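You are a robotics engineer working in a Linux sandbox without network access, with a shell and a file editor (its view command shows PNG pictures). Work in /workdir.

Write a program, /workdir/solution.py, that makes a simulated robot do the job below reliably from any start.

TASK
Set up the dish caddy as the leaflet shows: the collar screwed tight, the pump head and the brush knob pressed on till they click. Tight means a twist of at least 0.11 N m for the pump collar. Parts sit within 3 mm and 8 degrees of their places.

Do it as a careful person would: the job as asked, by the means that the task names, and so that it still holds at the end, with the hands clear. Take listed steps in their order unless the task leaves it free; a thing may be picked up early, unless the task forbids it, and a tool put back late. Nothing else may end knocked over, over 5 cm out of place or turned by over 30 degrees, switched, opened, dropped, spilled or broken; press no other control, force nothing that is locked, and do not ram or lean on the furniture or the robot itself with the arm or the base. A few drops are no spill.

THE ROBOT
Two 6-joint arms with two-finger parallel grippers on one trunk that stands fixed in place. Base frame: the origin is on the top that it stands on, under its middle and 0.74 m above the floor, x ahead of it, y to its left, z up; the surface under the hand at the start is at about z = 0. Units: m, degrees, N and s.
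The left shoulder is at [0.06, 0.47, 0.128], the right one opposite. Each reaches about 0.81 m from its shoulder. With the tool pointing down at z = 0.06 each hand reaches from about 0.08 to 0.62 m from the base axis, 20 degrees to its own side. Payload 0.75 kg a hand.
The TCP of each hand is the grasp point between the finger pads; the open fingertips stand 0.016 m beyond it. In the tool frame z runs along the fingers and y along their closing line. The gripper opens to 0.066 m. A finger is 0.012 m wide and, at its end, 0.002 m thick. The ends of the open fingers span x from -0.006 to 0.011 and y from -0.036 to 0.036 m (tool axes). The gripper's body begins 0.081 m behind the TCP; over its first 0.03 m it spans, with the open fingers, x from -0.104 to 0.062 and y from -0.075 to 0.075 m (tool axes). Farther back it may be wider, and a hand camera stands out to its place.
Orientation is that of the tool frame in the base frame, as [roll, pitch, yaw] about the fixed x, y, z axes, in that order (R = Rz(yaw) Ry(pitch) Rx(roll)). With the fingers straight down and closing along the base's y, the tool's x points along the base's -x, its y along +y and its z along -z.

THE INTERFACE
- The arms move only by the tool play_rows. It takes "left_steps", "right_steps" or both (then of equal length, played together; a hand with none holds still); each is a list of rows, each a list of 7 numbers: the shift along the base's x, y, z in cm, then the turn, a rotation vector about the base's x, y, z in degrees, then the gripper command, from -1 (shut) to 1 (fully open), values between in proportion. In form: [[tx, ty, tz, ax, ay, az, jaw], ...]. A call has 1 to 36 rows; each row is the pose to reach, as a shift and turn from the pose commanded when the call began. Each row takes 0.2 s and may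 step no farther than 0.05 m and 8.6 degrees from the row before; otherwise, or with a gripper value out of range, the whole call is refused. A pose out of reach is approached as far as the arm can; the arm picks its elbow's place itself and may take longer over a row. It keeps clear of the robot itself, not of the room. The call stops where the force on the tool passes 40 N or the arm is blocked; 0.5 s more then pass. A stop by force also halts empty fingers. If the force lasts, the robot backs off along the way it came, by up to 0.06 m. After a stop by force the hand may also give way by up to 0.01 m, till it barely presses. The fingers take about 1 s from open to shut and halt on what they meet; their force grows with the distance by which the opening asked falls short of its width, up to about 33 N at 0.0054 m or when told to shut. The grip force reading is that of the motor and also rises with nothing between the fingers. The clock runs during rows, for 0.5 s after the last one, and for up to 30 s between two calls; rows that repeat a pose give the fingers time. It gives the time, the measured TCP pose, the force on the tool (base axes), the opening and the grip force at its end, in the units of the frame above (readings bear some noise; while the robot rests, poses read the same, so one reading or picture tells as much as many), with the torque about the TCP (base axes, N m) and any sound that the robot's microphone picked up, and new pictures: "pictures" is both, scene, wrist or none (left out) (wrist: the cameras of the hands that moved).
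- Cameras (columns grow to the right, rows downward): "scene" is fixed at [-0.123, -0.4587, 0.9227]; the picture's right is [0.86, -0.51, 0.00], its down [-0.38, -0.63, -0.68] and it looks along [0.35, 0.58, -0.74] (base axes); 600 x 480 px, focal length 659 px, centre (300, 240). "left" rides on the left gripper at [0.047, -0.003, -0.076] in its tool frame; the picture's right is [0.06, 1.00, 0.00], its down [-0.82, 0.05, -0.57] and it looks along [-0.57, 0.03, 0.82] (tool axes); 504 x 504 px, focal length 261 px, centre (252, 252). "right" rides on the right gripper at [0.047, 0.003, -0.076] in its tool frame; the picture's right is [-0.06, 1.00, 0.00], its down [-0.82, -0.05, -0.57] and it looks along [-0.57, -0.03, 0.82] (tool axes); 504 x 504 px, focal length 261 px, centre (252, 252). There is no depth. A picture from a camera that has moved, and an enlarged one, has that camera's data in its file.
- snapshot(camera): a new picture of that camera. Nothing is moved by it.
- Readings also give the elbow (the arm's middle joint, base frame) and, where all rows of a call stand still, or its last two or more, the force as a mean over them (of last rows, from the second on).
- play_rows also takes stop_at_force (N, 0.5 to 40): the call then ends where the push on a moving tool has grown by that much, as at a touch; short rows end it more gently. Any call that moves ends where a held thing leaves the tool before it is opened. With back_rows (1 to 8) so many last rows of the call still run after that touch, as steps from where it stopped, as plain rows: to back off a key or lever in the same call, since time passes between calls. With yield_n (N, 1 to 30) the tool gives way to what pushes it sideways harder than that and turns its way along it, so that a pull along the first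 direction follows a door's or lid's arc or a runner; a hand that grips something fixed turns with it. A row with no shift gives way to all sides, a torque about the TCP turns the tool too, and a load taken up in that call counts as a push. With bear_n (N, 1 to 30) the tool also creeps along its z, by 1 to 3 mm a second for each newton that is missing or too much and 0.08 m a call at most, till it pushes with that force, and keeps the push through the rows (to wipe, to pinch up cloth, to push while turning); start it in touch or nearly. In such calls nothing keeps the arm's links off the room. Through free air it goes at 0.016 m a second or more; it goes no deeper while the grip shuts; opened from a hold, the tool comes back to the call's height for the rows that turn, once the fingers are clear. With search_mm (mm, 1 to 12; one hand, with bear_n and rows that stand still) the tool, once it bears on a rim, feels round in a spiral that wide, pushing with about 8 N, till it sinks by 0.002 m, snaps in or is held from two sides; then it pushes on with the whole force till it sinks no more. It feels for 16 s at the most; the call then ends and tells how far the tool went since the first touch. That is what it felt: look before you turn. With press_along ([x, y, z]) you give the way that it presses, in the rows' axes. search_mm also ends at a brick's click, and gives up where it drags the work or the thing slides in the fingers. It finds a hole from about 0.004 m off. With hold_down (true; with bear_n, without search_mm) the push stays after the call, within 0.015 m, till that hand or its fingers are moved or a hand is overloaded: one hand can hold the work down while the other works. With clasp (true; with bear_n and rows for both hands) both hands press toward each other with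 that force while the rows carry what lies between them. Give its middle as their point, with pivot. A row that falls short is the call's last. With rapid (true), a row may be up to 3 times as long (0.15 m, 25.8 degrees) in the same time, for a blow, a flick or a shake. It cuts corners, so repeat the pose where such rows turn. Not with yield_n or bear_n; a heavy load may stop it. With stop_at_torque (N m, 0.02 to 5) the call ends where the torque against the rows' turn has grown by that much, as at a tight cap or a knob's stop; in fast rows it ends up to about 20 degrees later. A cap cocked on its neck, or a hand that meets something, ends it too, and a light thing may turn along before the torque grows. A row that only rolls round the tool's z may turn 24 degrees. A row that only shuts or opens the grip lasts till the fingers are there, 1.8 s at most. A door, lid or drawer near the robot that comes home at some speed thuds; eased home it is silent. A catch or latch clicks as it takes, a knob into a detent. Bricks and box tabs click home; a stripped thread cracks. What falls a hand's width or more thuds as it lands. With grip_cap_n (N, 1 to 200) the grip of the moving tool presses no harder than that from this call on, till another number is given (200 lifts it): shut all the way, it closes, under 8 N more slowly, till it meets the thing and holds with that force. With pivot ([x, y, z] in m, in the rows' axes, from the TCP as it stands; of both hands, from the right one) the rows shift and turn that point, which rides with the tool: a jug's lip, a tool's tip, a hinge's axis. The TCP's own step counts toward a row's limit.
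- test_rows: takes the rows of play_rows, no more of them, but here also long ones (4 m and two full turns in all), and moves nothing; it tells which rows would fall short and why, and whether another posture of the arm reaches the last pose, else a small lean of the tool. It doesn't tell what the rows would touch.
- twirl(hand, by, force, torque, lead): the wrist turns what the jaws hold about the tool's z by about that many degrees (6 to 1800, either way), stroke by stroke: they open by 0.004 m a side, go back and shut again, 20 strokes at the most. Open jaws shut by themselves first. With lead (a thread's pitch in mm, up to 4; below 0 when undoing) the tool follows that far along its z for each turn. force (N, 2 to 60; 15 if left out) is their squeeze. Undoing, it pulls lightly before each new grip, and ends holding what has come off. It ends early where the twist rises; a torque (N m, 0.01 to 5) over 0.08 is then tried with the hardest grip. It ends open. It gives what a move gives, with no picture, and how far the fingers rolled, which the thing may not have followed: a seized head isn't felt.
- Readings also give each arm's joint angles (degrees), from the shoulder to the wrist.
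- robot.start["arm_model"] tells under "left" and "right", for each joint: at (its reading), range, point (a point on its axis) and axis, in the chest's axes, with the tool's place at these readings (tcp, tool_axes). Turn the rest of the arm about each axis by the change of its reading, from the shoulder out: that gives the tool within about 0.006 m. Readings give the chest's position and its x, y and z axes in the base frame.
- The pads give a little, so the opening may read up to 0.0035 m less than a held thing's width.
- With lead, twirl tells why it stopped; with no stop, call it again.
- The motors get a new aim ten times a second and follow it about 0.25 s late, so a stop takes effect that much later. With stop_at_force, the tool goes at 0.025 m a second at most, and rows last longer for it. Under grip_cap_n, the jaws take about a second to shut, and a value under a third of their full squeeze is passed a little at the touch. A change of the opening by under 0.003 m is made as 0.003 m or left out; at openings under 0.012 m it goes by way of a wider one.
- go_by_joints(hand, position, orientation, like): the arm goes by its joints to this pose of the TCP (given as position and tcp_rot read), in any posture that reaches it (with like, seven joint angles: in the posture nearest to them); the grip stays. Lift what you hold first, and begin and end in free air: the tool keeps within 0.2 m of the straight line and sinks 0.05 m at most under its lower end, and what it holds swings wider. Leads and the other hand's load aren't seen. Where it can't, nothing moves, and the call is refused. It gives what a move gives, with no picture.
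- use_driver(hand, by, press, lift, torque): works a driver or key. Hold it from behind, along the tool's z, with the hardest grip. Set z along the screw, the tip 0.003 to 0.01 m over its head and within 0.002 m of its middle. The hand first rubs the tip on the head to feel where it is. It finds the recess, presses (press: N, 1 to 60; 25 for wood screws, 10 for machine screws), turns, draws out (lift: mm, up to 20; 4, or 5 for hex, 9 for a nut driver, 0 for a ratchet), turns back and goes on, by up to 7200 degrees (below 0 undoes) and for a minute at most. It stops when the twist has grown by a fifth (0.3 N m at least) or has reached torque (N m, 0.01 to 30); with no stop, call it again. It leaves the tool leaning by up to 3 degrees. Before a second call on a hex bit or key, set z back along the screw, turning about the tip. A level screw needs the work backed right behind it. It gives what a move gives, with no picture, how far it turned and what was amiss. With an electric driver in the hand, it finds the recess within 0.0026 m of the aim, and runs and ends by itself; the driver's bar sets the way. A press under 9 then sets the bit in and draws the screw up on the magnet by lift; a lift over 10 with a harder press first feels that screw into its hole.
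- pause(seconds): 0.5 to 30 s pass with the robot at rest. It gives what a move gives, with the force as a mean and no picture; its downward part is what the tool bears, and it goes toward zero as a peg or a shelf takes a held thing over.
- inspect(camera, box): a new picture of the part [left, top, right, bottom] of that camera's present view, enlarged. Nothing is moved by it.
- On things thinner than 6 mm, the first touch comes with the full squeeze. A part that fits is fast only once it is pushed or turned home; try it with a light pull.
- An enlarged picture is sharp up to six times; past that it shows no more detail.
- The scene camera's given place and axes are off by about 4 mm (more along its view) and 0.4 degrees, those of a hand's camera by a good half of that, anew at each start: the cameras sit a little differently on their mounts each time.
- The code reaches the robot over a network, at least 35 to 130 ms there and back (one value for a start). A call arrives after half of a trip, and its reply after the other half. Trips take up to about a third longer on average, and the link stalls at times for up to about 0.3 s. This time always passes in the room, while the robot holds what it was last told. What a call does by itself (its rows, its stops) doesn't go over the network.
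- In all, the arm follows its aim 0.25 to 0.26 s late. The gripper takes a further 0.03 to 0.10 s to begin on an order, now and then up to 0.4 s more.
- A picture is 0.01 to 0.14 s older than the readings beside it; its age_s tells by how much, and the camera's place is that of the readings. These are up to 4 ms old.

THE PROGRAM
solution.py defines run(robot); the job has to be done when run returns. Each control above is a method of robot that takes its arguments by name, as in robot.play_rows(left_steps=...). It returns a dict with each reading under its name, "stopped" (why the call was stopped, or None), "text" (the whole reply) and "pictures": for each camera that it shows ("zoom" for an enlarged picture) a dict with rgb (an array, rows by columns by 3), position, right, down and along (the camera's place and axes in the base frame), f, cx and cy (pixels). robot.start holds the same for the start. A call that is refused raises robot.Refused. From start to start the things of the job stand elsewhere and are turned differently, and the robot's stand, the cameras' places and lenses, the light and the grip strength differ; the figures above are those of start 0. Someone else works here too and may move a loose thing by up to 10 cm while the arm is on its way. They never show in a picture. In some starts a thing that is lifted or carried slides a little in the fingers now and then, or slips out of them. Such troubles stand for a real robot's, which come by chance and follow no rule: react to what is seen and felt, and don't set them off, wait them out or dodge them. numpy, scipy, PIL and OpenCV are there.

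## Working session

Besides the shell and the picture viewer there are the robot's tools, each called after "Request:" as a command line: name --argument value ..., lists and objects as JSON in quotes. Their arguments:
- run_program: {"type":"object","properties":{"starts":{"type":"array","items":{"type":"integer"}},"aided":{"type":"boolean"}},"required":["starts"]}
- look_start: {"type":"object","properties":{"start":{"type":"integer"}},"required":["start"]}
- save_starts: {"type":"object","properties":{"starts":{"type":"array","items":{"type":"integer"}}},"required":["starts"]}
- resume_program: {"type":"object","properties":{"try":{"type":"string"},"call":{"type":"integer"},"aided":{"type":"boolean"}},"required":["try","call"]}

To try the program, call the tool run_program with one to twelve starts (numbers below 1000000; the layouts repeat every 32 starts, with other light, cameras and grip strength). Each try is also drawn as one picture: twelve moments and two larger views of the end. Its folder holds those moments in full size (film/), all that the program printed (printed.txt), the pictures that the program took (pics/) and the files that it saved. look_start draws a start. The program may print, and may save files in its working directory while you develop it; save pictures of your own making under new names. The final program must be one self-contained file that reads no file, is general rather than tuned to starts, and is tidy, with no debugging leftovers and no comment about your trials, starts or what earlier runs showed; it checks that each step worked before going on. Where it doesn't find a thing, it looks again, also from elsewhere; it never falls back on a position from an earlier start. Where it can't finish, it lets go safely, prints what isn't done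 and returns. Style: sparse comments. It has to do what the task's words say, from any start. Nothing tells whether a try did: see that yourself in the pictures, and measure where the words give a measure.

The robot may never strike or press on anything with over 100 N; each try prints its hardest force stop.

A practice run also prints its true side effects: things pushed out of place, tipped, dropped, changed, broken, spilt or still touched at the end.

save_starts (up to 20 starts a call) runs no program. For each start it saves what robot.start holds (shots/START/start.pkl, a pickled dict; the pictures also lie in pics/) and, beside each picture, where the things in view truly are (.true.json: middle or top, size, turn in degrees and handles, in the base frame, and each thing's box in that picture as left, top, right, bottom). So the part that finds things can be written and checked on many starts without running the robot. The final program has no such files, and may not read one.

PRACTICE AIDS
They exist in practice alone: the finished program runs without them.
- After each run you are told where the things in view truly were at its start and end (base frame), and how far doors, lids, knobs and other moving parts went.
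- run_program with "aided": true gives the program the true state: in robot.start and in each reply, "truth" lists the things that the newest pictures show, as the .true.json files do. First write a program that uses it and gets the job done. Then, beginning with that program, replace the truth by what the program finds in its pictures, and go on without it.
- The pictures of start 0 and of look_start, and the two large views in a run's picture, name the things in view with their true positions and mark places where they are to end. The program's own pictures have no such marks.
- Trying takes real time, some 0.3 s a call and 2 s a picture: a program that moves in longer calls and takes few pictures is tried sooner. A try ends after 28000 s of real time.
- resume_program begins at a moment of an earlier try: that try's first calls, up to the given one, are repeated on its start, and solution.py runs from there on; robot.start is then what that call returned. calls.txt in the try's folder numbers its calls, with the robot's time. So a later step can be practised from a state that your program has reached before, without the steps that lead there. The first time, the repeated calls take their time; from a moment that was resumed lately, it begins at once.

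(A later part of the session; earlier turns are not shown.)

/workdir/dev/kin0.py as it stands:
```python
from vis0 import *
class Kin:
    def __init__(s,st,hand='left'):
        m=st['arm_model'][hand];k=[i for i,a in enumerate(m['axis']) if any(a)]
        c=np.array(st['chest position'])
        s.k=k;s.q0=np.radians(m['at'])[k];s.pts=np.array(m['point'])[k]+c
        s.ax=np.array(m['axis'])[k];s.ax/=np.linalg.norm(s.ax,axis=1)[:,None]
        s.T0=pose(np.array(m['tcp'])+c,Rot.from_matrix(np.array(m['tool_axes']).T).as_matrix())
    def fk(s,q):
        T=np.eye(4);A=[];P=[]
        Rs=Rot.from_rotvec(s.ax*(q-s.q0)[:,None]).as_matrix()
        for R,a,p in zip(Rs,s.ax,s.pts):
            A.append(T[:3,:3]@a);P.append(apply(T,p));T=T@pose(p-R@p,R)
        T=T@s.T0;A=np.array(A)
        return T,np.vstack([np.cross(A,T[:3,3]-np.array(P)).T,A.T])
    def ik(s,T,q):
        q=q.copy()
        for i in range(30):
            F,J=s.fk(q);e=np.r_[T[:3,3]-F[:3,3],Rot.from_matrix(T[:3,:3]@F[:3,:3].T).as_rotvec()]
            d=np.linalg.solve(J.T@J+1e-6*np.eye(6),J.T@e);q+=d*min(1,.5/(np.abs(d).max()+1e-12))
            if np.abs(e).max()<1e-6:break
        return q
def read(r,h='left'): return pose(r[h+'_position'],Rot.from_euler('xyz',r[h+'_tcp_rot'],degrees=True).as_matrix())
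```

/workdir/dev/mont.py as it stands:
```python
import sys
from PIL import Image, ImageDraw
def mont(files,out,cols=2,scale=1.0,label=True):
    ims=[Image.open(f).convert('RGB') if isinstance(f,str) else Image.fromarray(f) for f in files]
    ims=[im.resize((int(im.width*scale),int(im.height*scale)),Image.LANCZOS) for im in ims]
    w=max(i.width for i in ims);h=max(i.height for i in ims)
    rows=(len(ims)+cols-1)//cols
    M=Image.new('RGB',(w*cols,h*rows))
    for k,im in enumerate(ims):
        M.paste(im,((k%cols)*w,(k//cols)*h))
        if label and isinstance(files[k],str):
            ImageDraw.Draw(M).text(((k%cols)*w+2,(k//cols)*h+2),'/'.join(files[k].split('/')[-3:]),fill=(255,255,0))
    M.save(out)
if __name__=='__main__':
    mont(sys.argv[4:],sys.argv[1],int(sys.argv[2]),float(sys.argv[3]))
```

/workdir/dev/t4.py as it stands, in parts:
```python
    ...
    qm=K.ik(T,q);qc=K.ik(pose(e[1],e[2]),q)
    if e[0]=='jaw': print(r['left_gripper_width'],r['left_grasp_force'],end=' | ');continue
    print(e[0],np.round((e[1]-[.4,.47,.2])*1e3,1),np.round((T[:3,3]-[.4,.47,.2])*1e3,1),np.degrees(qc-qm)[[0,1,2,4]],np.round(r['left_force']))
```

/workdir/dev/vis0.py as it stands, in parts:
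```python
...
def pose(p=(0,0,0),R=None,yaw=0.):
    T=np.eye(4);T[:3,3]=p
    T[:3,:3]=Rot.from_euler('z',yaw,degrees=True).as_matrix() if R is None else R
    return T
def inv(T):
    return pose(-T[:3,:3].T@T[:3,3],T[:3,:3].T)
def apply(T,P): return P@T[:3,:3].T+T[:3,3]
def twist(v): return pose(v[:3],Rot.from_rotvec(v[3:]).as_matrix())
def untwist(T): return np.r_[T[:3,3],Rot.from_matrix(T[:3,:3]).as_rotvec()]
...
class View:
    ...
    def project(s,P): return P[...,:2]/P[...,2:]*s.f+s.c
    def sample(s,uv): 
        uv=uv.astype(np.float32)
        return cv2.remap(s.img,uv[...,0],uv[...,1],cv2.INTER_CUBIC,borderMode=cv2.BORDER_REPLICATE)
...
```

Request:
run_program --starts '[0,1,2,7,13]' --aided true

```text
start 0: the program ran to its end; ended at 154 s after 59 calls; force stops 0; side effects: none; picture: runs/006_start0/film.png
truly, at the start (base frame, m): stoneware caddy middle [0.341, 0.173, 0.017], turned -99.0 degrees; amber soap bottle middle [0.367, 0.381, 0.052], turned -152.0 degrees; soap pump middle [0.241, 0.318, 0.068], turned -87.0 degrees; drip cup middle [0.45, 0.041, 0.013], turned -90.0 degrees; pot brush middle [0.19, 0.078, 0.023], turned 93.0 degrees; sponge basket middle [0.204, -0.063, 0.023], turned -106.0 degrees; dry orange sponge middle [0.359, 0.012, 0.036], turned -25.0 degrees; pump collar middle [0.449, 0.34, 0.008], turned -163.0 degrees; pump head middle [0.229, 0.159, 0.009], turned -87.0 degrees; brush knob middle [0.462, -0.088, 0.014], turned 104.0 degrees; burr ring middle [0.405, -0.415, 0.012], turned -90.0 degrees; shaft bridge middle [0.325, -0.42, 0.008], turned -90.0 degrees; mill case middle [0.365, -0.29, 0.037], turned -90.0 degrees; wooden pump holder middle [0.241, 0.318, 0.023], turned -87.0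 degrees; coffee mill leaflet middle [0.614, -0.29, 0.133], turned -90.0 degrees; grounds drawer middle [0.245, -0.292, 0.018], turned 0.0 degrees
truly, at the end (base frame, m): stoneware caddy middle [0.341, 0.173, 0.017], turned -99.0 degrees; amber soap bottle middle [0.367, 0.381, 0.052], turned -152.0 degrees; soap pump middle [0.241, 0.318, 0.068], turned -87.0 degrees; drip cup middle [0.45, 0.041, 0.013], turned -90.0 degrees; pot brush middle [0.19, 0.078, 0.023], turned 93.0 degrees; sponge basket middle [0.204, -0.063, 0.023], turned -106.0 degrees; dry orange sponge middle [0.359, 0.012, 0.036], turned -25.0 degrees; pump collar middle [0.449, 0.34, 0.008], turned -163.0 degrees; pump head middle [0.229, 0.159, 0.009], turned -87.0 degrees; brush knob middle [0.462, -0.088, 0.014], turned 104.0 degrees; dish caddy leaflet middle [0.614, 0.16, 0.133], turned -90.0 degrees; wooden pump holder middle [0.241, 0.318, 0.023], turned -87.0 degrees; burr ring middle [0.405, -0.415, 0.012], turned -90.0 degrees; shaft bridge middle [0.325, -0.42, 0.008], turned -90.0 degrees; mill case middle [0.365, -0.29, 0.037], turned -90.0 degrees; knurled grind nut middle [0.35, -0.17, 0.005], turned -90.0 degrees

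start 1: the program ran to its end; ended at 141 s after 51 calls; force stops 0; side effects: none; picture: runs/006_start1/film.png
truly, at the start (base frame, m): stoneware caddy middle [0.327, 0.169, 0.017], turned -90.0 degrees; amber soap bottle middle [0.33, 0.488, 0.052], turned 4.0 degrees; soap pump middle [0.394, 0.396, 0.068], turned -64.0 degrees; drip cup middle [0.262, 0.372, 0.013], turned -5.0 degrees; pot brush middle [0.45, 0.125, 0.023], turned 58.0 degrees; sponge basket middle [0.431, -0.003, 0.023], turned -85.0 degrees; dry orange sponge middle [0.323, 0.019, 0.036], turned 58.0 degrees; pump collar middle [0.464, 0.366, 0.008], turned -3.0 degrees; pump head middle [0.233, 0.247, 0.009], turned 89.0 degrees; brush knob middle [0.176, -0.011, 0.014], turned 74.0 degrees; burr ring middle [0.405, -0.365, 0.012], turned -90.0 degrees; shaft bridge middle [0.325, -0.37, 0.008], turned -90.0 degrees; wooden pump holder middle [0.394, 0.396, 0.023], turned -64.0 degrees; mill case middle [0.365, -0.24, 0.037], turned -90.0 degrees; coffee mill leaflet middle [0.614, -0.24, 0.133], turned -90.0 degrees; grounds drawer middle [0.245, -0.242, 0.018], turned 0.0 degrees
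truly, at the end (base frame, m): stoneware caddy middle [0.327, 0.169, 0.017], turned -90.0 degrees; amber soap bottle middle [0.33, 0.488, 0.052], turned 4.0 degrees; soap pump middle [0.394, 0.396, 0.068], turned -64.0 degrees; drip cup middle [0.262, 0.372, 0.013], turned -5.0 degrees; pot brush middle [0.45, 0.125, 0.023], turned 58.0 degrees; sponge basket middle [0.431, -0.003, 0.023], turned -85.0 degrees; dry orange sponge middle [0.323, 0.019, 0.036], turned 58.0 degrees; pump head middle [0.233, 0.247, 0.009], turned 89.0 degrees; brush knob middle [0.176, -0.011, 0.014], turned 74.0 degrees; bean hopper middle [0.265, -0.115, 0.017], turned -90.0 degrees; knurled grind nut middle [0.35, -0.12, 0.005], turned -90.0 degrees; grounds drawer middle [0.245, -0.242, 0.018], turned 0.0 degrees; burr shaft middle [0.415, -0.13, 0.052], turned -90.0 degrees; burr ring middle [0.405, -0.365, 0.012], turned -90.0 degrees; shaft bridge middle [0.325, -0.37, 0.008], turned -90.0 degrees; mill crank middle [0.255, -0.377, 0.019], turned -90.0 degrees

start 2: the program ran to its end; ended at 145 s after 53 calls; force stops 0; side effects: none; picture: runs/006_start2/film.png
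truly, at the start (base frame, m): stoneware caddy middle [0.377, 0.212, 0.017], turned -77.0 degrees; amber soap bottle middle [0.256, 0.088, 0.052], turned -86.0 degrees; soap pump middle [0.345, 0.384, 0.068], turned -107.0 degrees; drip cup middle [0.125, 0.257, 0.013], turned -50.0 degrees; pot brush middle [0.321, -0.021, 0.023], turned 126.0 degrees; sponge basket middle [0.177, 0.139, 0.023], turned -29.0 degrees; dry orange sponge middle [0.413, 0.041, 0.036], turned 137.0 degrees; pump collar middle [0.373, 0.499, 0.008], turned -93.0 degrees; pump head middle [0.275, 0.179, 0.009], turned 168.0 degrees; brush knob middle [0.34, 0.067, 0.014], turned 47.0 degrees; bean hopper middle [0.265, -0.115, 0.017], turned -90.0 degrees; knurled grind nut middle [0.35, -0.12, 0.005], turned -90.0 degrees; burr shaft middle [0.415, -0.13, 0.052], turned -90.0 degrees; mill case middle [0.365, -0.24, 0.037], turned -90.0 degrees; grounds drawer middle [0.245, -0.242, 0.018], turned 0.0 degrees; wooden pump holder middle [0.345, 0.384, 0.023], turned -107.0 degrees
truly, at the end (base frame, m): stoneware caddy middle [0.377, 0.212, 0.017], turned -77.0 degrees; amber soap bottle middle [0.256, 0.088, 0.052], turned -86.0 degrees; soap pump middle [0.345, 0.384, 0.068], turned -107.0 degrees; drip cup middle [0.125, 0.257, 0.013], turned -50.0 degrees; pot brush middle [0.321, -0.021, 0.023], turned 126.0 degrees; sponge basket middle [0.177, 0.139, 0.023], turned -29.0 degrees; dry orange sponge middle [0.413, 0.041, 0.036], turned 137.0 degrees; pump collar middle [0.373, 0.499, 0.008], turned -93.0 degrees; pump head middle [0.275, 0.179, 0.009], turned 168.0 degrees; brush knob middle [0.34, 0.067, 0.014], turned 47.0 degrees; knurled grind nut middle [0.35, -0.12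, 0.005], turned -90.0 degrees; bean hopper middle [0.265, -0.115, 0.017], turned -90.0 degrees; burr shaft middle [0.415, -0.13, 0.052], turned -90.0 degrees; burr ring middle [0.405, -0.365, 0.012], turned -90.0 degrees; shaft bridge middle [0.325, -0.37, 0.008], turned -90.0 degrees; mill crank middle [0.255, -0.377, 0.019], turned -90.0 degrees

start 7: the program ran to its end; ended at 120 s after 46 calls; force stops 0; side effects: none; picture: runs/006_start7/film.png
truly, at the start (base frame, m): stoneware caddy middle [0.384, 0.202, 0.017], turned 160.0 degrees; amber soap bottle middle [0.445, 0.36, 0.052], turned -91.0 degrees; soap pump middle [0.296, 0.37, 0.068], turned -100.0 degrees; drip cup middle [0.181, 0.243, 0.013], turned -102.0 degrees; pot brush middle [0.342, 0.05, 0.023], turned -149.0 degrees; sponge basket middle [0.371, -0.057, 0.023], turned -99.0 degrees; dry orange sponge middle [0.114, 0.144, 0.036], turned 101.0 degrees; pump collar middle [0.211, 0.363, 0.008], turned 90.0 degrees; pump head middle [0.137, 0.34, 0.009], turned -87.0 degrees; brush knob middle [0.413, 0.07, 0.014], turned 149.0 degrees; burr ring middle [0.405, -0.365, 0.012], turned -90.0 degrees; shaft bridge middle [0.325, -0.37, 0.008], turned -90.0 degrees; mill crank middle [0.255, -0.377, 0.019], turned -90.0 degrees; mill case middle [0.365, -0.24, 0.037], turned -90.0 degrees; wooden pump holder middle [0.296, 0.37, 0.023], turned -100.0 degrees; coffee mill leaflet middle [0.614, -0.24, 0.133], turned -90.0 degrees
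truly, at the end (base frame, m): stoneware caddy middle [0.384, 0.202, 0.017], turned 160.0 degrees; amber soap bottle middle [0.445, 0.36, 0.052], turned -91.0 degrees; soap pump middle [0.296, 0.37, 0.068], turned -100.0 degrees; drip cup middle [0.181, 0.243, 0.013], turned -102.0 degrees; pot brush middle [0.342, 0.05, 0.023], turned -149.0 degrees; sponge basket middle [0.371, -0.057, 0.023], turned -99.0 degrees; dry orange sponge middle [0.114, 0.144, 0.036], turned 101.0 degrees; pump collar middle [0.211, 0.363, 0.008], turned 90.0 degrees; pump head middle [0.137, 0.34, 0.009], turned -87.0 degrees; brush knob middle [0.413, 0.07, 0.014], turned 149.0 degrees; burr shaft middle [0.415, -0.13, 0.052], turned -90.0 degrees; dish caddy leaflet middle [0.614, 0.21, 0.133], turned -90.0 degrees; knurled grind nut middle [0.35, -0.12, 0.005], turned -90.0 degrees; bean hopper middle [0.265, -0.115, 0.017], turned -90.0 degrees; burr ring middle [0.405, -0.365, 0.012], turned -90.0 degrees; shaft bridge middle [0.325, -0.37, 0.008], turned -90.0 degrees

start 13: the program ran to its end; ended at 133 s after 49 calls; force stops 1, the hardest at 44 N; side effects: none; picture: runs/006_start13/film.png
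truly, at the start (base frame, m): stoneware caddy middle [0.301, 0.098, 0.017], turned 83.0 degrees; amber soap bottle middle [0.027, 0.302, 0.052], turned -110.0 degrees; soap pump middle [0.226, 0.325, 0.068], turned -71.0 degrees; drip cup middle [0.32, 0.28, 0.013], turned -19.0 degrees; pot brush middle [0.058, 0.119, 0.023], turned -112.0 degrees; sponge basket middle [0.1, -0.047, 0.023], turned -8.0 degrees; dry orange sponge middle [0.4, 0.208, 0.036], turned 164.0 degrees; pump collar middle [0.178, 0.181, 0.008], turned -126.0 degrees; pump head middle [0.219, 0.26, 0.009], turned -79.0 degrees; brush knob middle [0.282, -0.049, 0.014], turned -165.0 degrees; burr ring middle [0.355, -0.415, 0.012], turned -90.0 degrees; mill case middle [0.315, -0.29, 0.037], turned -90.0 degrees; coffee mill leaflet middle [0.564, -0.29, 0.133], turned -90.0 degrees; wooden pump holder middle [0.226, 0.325, 0.023], turned -71.0 degrees; burr shaft middle [0.365, -0.18, 0.052], turned -90.0 degrees; knurled grind nut middle [0.3, -0.17, 0.005], turned -90.0 degrees
truly, at the end (base frame, m): stoneware caddy middle [0.301, 0.098, 0.017], turned 83.0 degrees; amber soap bottle middle [0.027, 0.302, 0.052], turned -110.0 degrees; soap pump middle [0.226, 0.325, 0.068], turned -71.0 degrees; drip cup middle [0.32, 0.28, 0.013], turned -19.0 degrees; pot brush middle [0.058, 0.119, 0.023], turned -112.0 degrees; sponge basket middle [0.1, -0.047, 0.023], turned -8.0 degrees; dry orange sponge middle [0.4, 0.208, 0.036], turned 164.0 degrees; pump collar middle [0.178, 0.181, 0.008], turned -126.0 degrees; pump head middle [0.219, 0.26, 0.009], turned -79.0 degrees; brush knob middle [0.282, -0.049, 0.014], turned -165.0 degrees; knurled grind nut middle [0.3, -0.17, 0.005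], turned -90.0 degrees; bean hopper middle [0.215, -0.165, 0.017], turned -90.0 degrees; burr shaft middle [0.365, -0.18, 0.052], turned -90.0 degrees; mill case middle [0.315, -0.29, 0.037], turned -90.0 degrees; grounds drawer middle [0.195, -0.292, 0.018], turned 0.0 degrees; dish caddy leaflet middle [0.543, 0.155, 0.133], turned -88.0 degrees
stopped in row 6 (right hand): the force on the tool passed its limit at 44 N (the readings are from after the stop) (hand on the other arm); the commanded pose is now the measured one [0.3, -0.05, 0.22]
```

```bash
cd /workdir/dev; ls ../runs; python3 - <<'EOF'
import pickle,numpy as np,glob
from mont import mont
L=pickle.load(open(sorted(glob.glob('../runs/*_start0/log.pkl'))[-1],'rb'))
g=lambda a:(255*(a/255.)**.55).astype(np.uint8)
mont([g(e[3]['pictures']['zoom']['rgb']) for e in L if e[0]=='bodyzoom'],'../tmp/c.png',3,.9)
EOF
```

```text
001_start0
004_start0
004_start32
005_start5
006_start0
006_start1
006_start13
006_start2
006_start7
```

View /workdir/tmp/c.png

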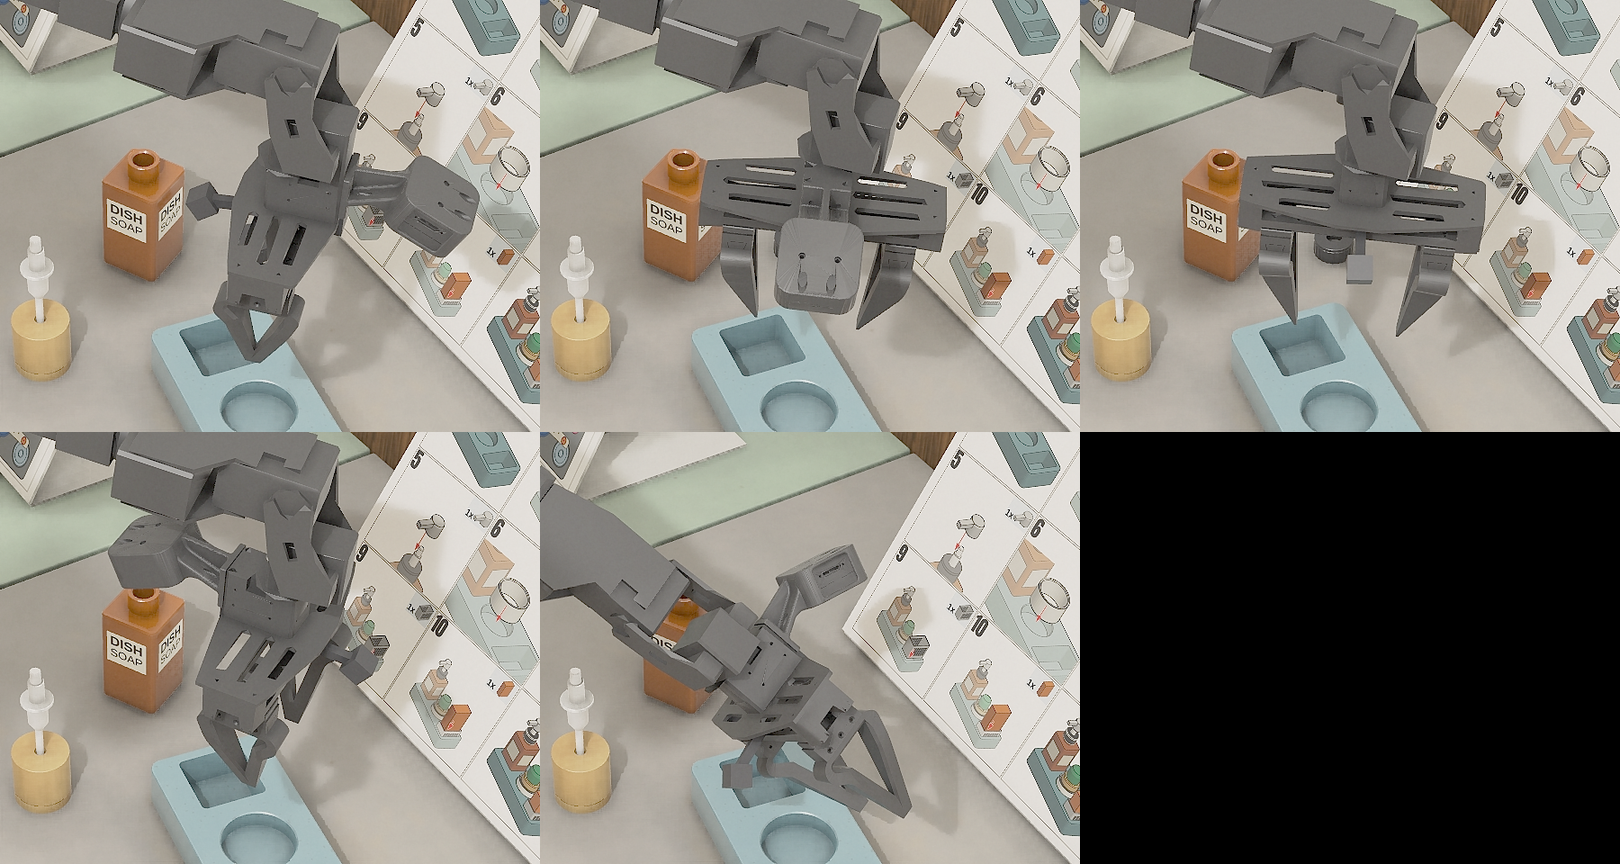

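```bash
cd /workdir/dev
cat > t5.py <<'EOF'
from kin0 import *
import pickle,itertools
from mont import mont
L=pickle.load(open('../runs/006_start0/log.pkl','rb'))
g=lambda a:(255*(a/255.)**.55).astype(np.uint8)
h=33
B=[((-32,26),(-75,75),(-105,-72),(255,0,0)),((-104,-60),(-22,22),(-122,-80),(0,255,0)),((42,62),(-10,10),(-92,-72),(0,0,255)),((-28,28),(-22,22),(-200,-100),(255,255,0))]
ims=[]
for a,b in zip(L,L[1:]):
    if b[0]!='bodyzoom':continue
    v=View(b[3]['pictures']['zoom']);T=inv(v.T)@pose([.004,-.003,0])@read(a[3])@pose(yaw=-2);im=cv2.resize(g(v.rgb),None,fx=1.5,fy=1.5,interpolation=cv2.INTER_CUBIC)
    def ln(p,q,c):
        u=(v.project(apply(T,np.array([p,q])*1e-3))*1.5).astype(int);cv2.line(im,tuple(map(int,u[0])),tuple(map(int,u[1])),c,1,cv2.LINE_AA)
    for x,y,z,c in B:
        for i,j in itertools.combinations(itertools.product((0,1),repeat=3),2):
            if np.abs(np.subtract(i,j)).sum()==1: ln([x[i[0]],y[i[1]],z[i[2]]],[x[j[0]],y[j[1]],z[j[2]]],c)
    for s in(1,-1):
        R=[[(-6,s*h,16),(6,s*h,16),(6,s*(h+2),16),(-6,s*(h+2),16)],[(-28,s*(h+2),-45),(28,s*(h+2),-45),(28,s*(h+24),-45),(-28,s*(h+24),-45)],[(-22,s*(h+2),-72),(22,s*(h+2),-72),(22,s*(h+26),-72),(-22,s*(h+26),-72)]]
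        for k,r in enumerate(R):
            for i in range(4):
                ln(r[i],r[(i+1)%4],(255,0,255))
                if k: ln(r[i],R[k-1][i],(255,0,255))
    ims.append(im[100:650,200:850])
mont([ims[i] for i in(0,2,3,4)],'../tmp/c.png',2)
EOF
python3 t5.py
```

```text
(no output)
```

View /workdir/tmp/c.png

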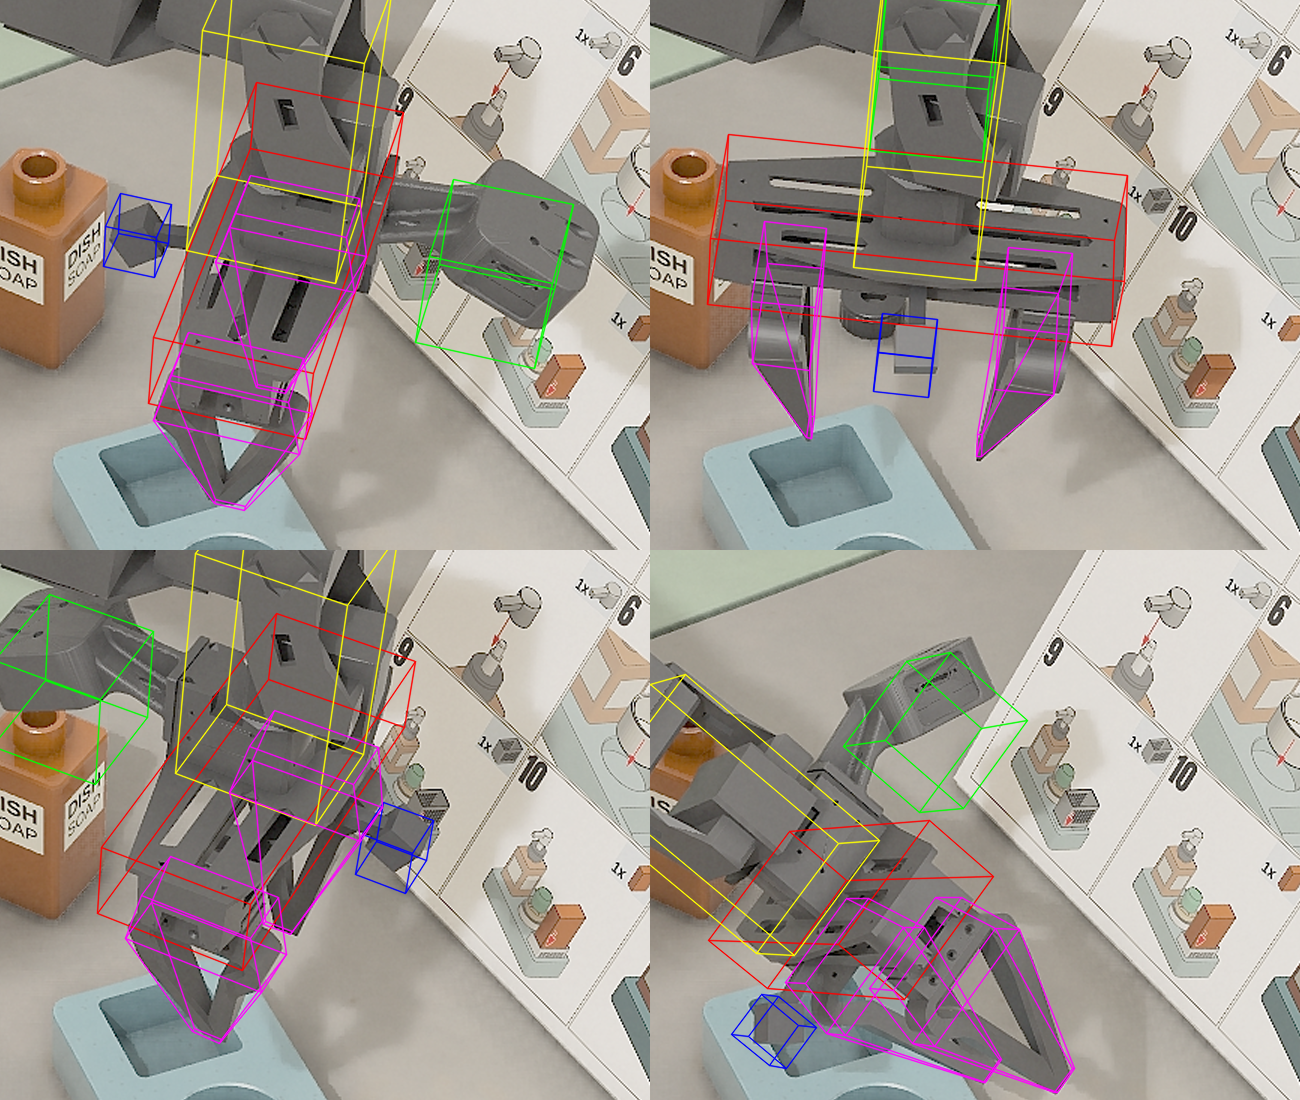

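```bash
cd /workdir/dev
cat > t6.py <<'EOF'
from dims import *
from kin0 import *
import pickle
from scipy.optimize import least_squares
from scipy.sparse import lil_matrix
np.set_printoptions(precision=2,suppress=True,linewidth=220)
# finger outline fit
obs=[]
def add(r,h,grp):
    v=View(r['pictures'][h]);obs.append((v,inv(v.T)@read(r,h),r[h+'_gripper_width']/2,grp,h))
for s in range(32):
    st=pickle.load(open(f'../shots/{s}/start.pkl','rb'))
    for h in('left','right'): add(st,h,(s,h))
for s in(0,1,2,7,13):
    for e in pickle.load(open(f'../runs/006_start{s}/log.pkl','rb')):
        if e[0]=='jaw' and not e[3]['stopped']: add(e[3],e[1],(s,e[1]))
for h in('left','right'):
    X=np.array([untwist(inv(o[1])) for o in obs if o[4]==h]);print(h,'mount',(X.mean(0)*1e3),X.std(0)*1e3)
G=sorted({o[3] for o in obs})
def pts(p,h,s):
    xa,za,xb,zb,y0,y1,xc,yc,xd,yd=p*1e-3
    A=np.array([xa,s*(h+y0),za]);B=np.array([xb,s*(h+y0),zb]);A2=np.array([xa,s*(h+y1),za]);C=np.array([xc,s*(h+yc),-.015]);D=np.array([xd,s*(h+yd),-.04])
    P=[];Dd=[]
    for a,b,n,t0,t1 in[(A2,C,14,.08,1),(A,B,6,.2,.8),(B,D,20,.05,1)]:
        t=np.linspace(t0,t1,n)[:,None];P.append(a+(b-a)*t);Dd.append(np.tile((b-a)/np.linalg.norm(b-a),(n,1)))
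    return np.vstack(P),np.vstack(Dd)
def both(p,h): 
    a,b=pts(p,h,1),pts(p,h,-1);return np.vstack([a[0],b[0]]),np.vstack([a[1],b[1]])
p=np.array([8,16,-4,16,0,1.5,19,12,-22,2.]);p0=p.copy();X=np.zeros((len(G),6))
sig=np.array([.002]*3+[.004]*3)
def dmatch(v,T,P,D,L,sgn):
    uv=v.project(apply(T,P));t=v.project(apply(T,P+D*1e-4))-uv;t/=np.linalg.norm(t,axis=1)[:,None];n=np.c_[t[:,1],-t[:,0]]*sgn[:,None]
    s=np.arange(-L-1,L+1.01,.5);g=v.sample(uv[:,None]+n[:,None]*s[None,:,None]).mean(2)
    d=(g[:,2:]-g[:,:-2])*(g[:,:-2]<120);s=s[1:-1];k=np.clip(d.argmax(1),1,len(s)-2);i=np.arange(len(k));a,b,c=d[i,k-1],d[i,k],d[i,k+1]
    return uv+n*(s[k]+np.clip(.25*(a-c)/np.minimum(a-2*b+c,-1e-6),-.5,.5))[:,None],n,np.clip(b/25,0,1)
sg=np.r_[np.ones(14),-np.ones(26)];sg=np.r_[sg,-sg]
for L in(16,10,6,3,2,2):
    M=[]
    for v,T,h,g,_ in obs:
        P,D=both(p,h);M.append(dmatch(v,T@twist(X[G.index(g)]),P,D,L,sg))
    def f(z):
        pp=z[:10];XX=z[10:].reshape(-1,6)*sig;R=[]
        for (v,T,h,g,_),(m,n,w) in zip(obs,M): R.append(w*((v.project(apply(T@twist(XX[G.index(g)]),both(pp,h)[0]))-m)*n).sum(1))
        return np.r_[np.concatenate(R),z[10:]*.5,(pp-p0)*.1]
    S=lil_matrix((80*len(obs)+len(G)*6+10,10+len(G)*6));S[:80*len(obs),:10]=1
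    for i,o in enumerate(obs): k=10+6*G.index(o[3]);S[80*i:80*i+80,k:k+6]=1
    for k in range(len(G)*6):S[80*len(obs)+k,10+k]=1
    for k in range(10):S[-10+k,k]=1
    r=least_squares(f,np.r_[p,(X/sig).ravel()],jac_sparsity=S,loss='cauchy',f_scale=max(.4,L*.2),max_nfev=12)
    p=r.x[:10];X=r.x[10:].reshape(-1,6)*sig;print(L,p,np.median(np.abs(r.fun[:80*len(obs)])),X.mean(0)*1e3,X.std(0)*1e3)
for s in(0,1,2,7,13):print(s,X[G.index((s,'left'))]*1e3)
pickle.dump(dict(zip(G,X)),open('../tmp/mount.pkl','wb'))
from mont import mont
ims=[]
for v,T,h,g,_ in obs[64:67]+obs[21:22]:
    im=cv2.resize(v.rgb,None,fx=2,fy=2)
    for u in v.project(apply(T@twist(X[G.index(g)]),both(p,h)[0])): cv2.circle(im,(int(u[0]*2+1),int(u[1]*2+1)),2,(255,0,255),-1)
    ims.append(im[330:900,100:900])
mont(ims,'../tmp/c.png',2,.8)
EOF
time python3 t6.py
```

```text
left mount [  46.87   -2.85  -74.62 -490.18 -461.47 1459.4 ] [0.94 1.17 0.17 1.14 1.33 1.15]
right mount [  47.03    2.92  -75.39 -468.87 -497.92 1574.46] [0.39 0.43 0.12 1.21 1.11 1.42]
16 [  8.74  17.37  -3.36  16.66   0.42   1.45  15.77  12.25 -24.51   6.75] 1.2550138167085179 [-0.05  0.05 -0.01  0.01  0.02 -0.01] [1.23 1.19 0.35 0.05 0.03 0.15]
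10 [  8.34  17.48  -2.05  16.73   0.22   1.48  15.84  12.55 -24.18   6.74] 0.7379017438088336 [ 0.05  0.09  0.01  0.01  0.01 -0.01] [1.5  1.37 0.47 0.06 0.04 0.18]
6 [  8.34  17.49  -1.82  16.74   0.09   1.46  15.67  12.55 -23.95   6.62] 0.5431362886465763 [ 0.07  0.09  0.01  0.01  0.01 -0.  ] [1.59 1.4  0.58 0.08 0.05 0.2 ]
3 [  8.29  17.47  -1.6   16.74   0.06   1.48  15.67  12.64 -23.75   6.46] 0.3830051104397236 [0.09 0.09 0.01 0.01 0.01 0.  ] [1.61 1.4  0.65 0.09 0.06 0.22]
2 [  8.28  17.45  -1.54  16.73   0.03   1.47  15.61  12.69 -23.64   6.38] 0.2933125622004623 [0.1  0.09 0.   0.01 0.01 0.01] [1.61 1.41 0.69 0.1  0.06 0.23]
2 [  8.29  17.44  -1.53  16.74   0.02   1.47  15.62  12.73 -23.55   6.33] 0.27451375587738197 [ 0.11  0.09 -0.    0.    0.01  0.01] [1.62 1.4  0.73 0.11 0.06 0.25]
0 [-1.13 -1.02  0.38 -0.27  0.04  0.47]
1 [0.07 1.09 0.59 0.18 0.07 0.21]
2 [ 1.05  3.5  -0.04  0.06 -0.06 -0.17]
7 [-2.26 -1.22  1.11  0.04  0.    0.25]
13 [ 1.44 -0.87 -0.28  0.08  0.02  0.38]
real	0m13.770s
user	0m13.480s
sys	0m0.421s
```

View /workdir/tmp/c.png

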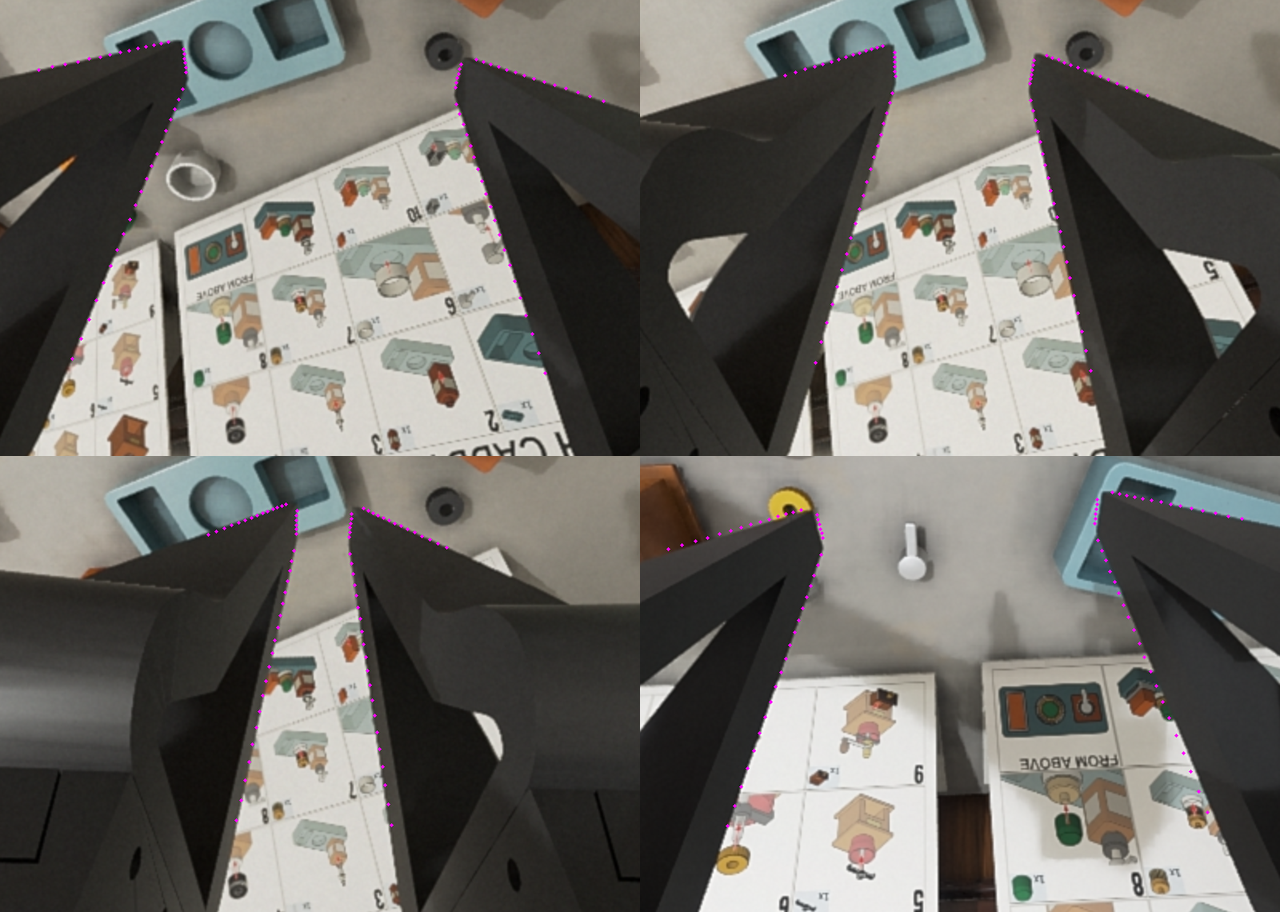

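```bash
cd /workdir/dev; python3 - <<'EOF'
from kin0 import *
import pickle
np.set_printoptions(precision=2,suppress=True,linewidth=220)
for s in(0,1,2):
    L=pickle.load(open(f'../runs/006_start{s}/log.pkl','rb'))
    print(s,untwist(inv(read(L[0][1]))@View(L[0][1]['pictures']['left']).T)*1e3)
    X=np.array([untwist(inv(read(e[3]))@View(e[3]['pictures']['left']).T)*1e3 for e in L[1:] if e[1]=='left' and 'left' in e[3].get('pictures',{})])
    print(X.mean(0),X.std(0))
    if s==0: print(X[:,:3].T)
EOF
python3 - <<'EOF'
import re
s=open('t6.py').read()
a=s.index("    S=lil_matrix");b=s.index("    p=r.x[:10]")
s=s[:a]+'''    z=np.r_[p,(X/sig).ravel()]
    for it in range(3):
        r0=f(z);J=np.zeros((len(r0),len(z)));N=80*len(obs)
        for k in range(10): e=np.zeros(len(z));e[k]=1e-3;J[:,k]=(f(z+e)-r0)/1e-3
        for k in range(6):
            e=np.zeros(len(z));e[10+k::6]=1e-3;d=(f(z+e)-r0)/1e-3
            for i,o in enumerate(obs): J[80*i:80*i+80,10+6*G.index(o[3])+k]=d[80*i:80*i+80]
        J[N:N+len(G)*6,10:]=.5*np.eye(len(G)*6)
        W=np.ones(len(r0));W[:N]=1/(1+(r0[:N]/max(.4,L*.2))**2)
        z=z-np.linalg.solve(J.T@(J*W[:,None]),J.T@(W*r0))
    r=type('r',(),dict(x=z,fun=f(z)))
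'''+s[b:]
open('t6.py','w').write(s)
EOF
python3 t6.py
```

```text
0 [  46.91   -4.22  -74.69 -491.86 -459.77 1457.78]
[  46.29   -3.45  -74.56 -490.99 -459.84 1458.61] [0.75 0.72 0.28 1.   1.23 0.75]
[[ 46.14  45.91  45.83  46.9   45.89  46.21  45.56  45.68  45.78  48.27  46.28  45.95  45.98  47.49  46.32  45.46  48.34  46.38  46.25  46.27  45.77  45.51  46.46  46.36]
 [ -3.96  -4.07  -4.01  -4.17  -3.86  -4.06  -3.09  -2.77  -3.79  -3.46  -4.14  -2.31  -4.16  -1.33  -3.73  -3.26  -3.55  -2.81  -3.4   -4.18  -2.31  -3.06  -4.05  -3.2 ]
 [-74.77 -74.65 -74.65 -74.7  -74.77 -74.65 -74.79 -74.56 -74.8  -74.58 -74.8  -74.25 -74.46 -74.6  -73.91 -74.55 -74.81 -74.34 -73.87 -74.8  -74.73 -74.64 -74.71 -73.94]]
1 [  45.95   -2.57  -74.61 -490.34 -461.84 1458.46]
[  46.4    -2.4   -74.77 -490.53 -461.92 1458.86] [0.8  0.84 0.15 0.92 0.72 0.36]
2 [  46.09   -1.64  -74.37 -489.1  -461.04 1460.44]
[  46.92   -1.78  -74.6  -488.95 -461.96 1459.85] [0.94 0.85 0.17 0.85 1.14 0.64]
left mount [  46.87   -2.85  -74.62 -490.18 -461.47 1459.4 ] [0.94 1.17 0.17 1.14 1.33 1.15]
right mount [  47.03    2.92  -75.39 -468.87 -497.92 1574.46] [0.39 0.43 0.12 1.21 1.11 1.42]
16 [  8.21  19.87  -1.39  18.08   0.3   -0.99  15.33  24.15 -21.14   4.48] 0.524116852847506 [ 0.    0.   -1.51 -1.18 -0.08  0.53] [ 1.98  1.25  2.03 14.39 10.24 13.69]
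10 [  9.06  16.66  -1.26  16.69   0.03   0.27  15.45  10.15 -21.75   5.64] 0.25129333609729276 [ 0.    0.1   0.15 -0.07  0.07  0.08] [2.07 1.57 2.38 3.99 3.35 4.46]
6 [  8.88  16.64  -1.22  16.72  -0.     0.68  15.33  13.57 -22.02   5.79] 0.17843369221244404 [ 0.    0.11 -0.03  0.1   0.01  0.19] [2.07 1.57 2.42 3.45 2.53 3.3 ]
3 [  8.73  16.53  -1.2   16.61  -0.02   1.39  15.07  15.04 -21.98   5.78] 0.16128150506846284 [ 0.    0.12 -0.    0.05  0.    0.09] [2.08 1.56 2.41 3.32 2.36 3.18]
2 [  8.7   16.51  -1.2   16.59  -0.02   1.51  14.97  15.43 -21.93   5.77] 0.15492556008843514 [ 0.    0.12  0.01 -0.05  0.    0.05] [2.08 1.56 2.41 3.05 2.12 3.02]
2 [  8.66  16.52  -1.2   16.6   -0.02   1.62  14.97  15.42 -21.93   5.77] 0.16438479786893267 [ 0.    0.12  0.   -0.05  0.    0.08] [2.08 1.56 2.41 3.1  2.21 3.06]
0 [-1.36 -1.05  0.56 -3.88 -0.17 -0.38]
1 [-0.17  1.19  1.08  8.62 -1.6   5.47]
2 [ 0.98  3.52 -0.4   3.67 -0.55  1.86]
7 [-2.76 -1.19  2.02  2.09 -2.83 -0.46]
13 [ 1.36 -0.83 -0.34  5.2   0.64 10.22]
```

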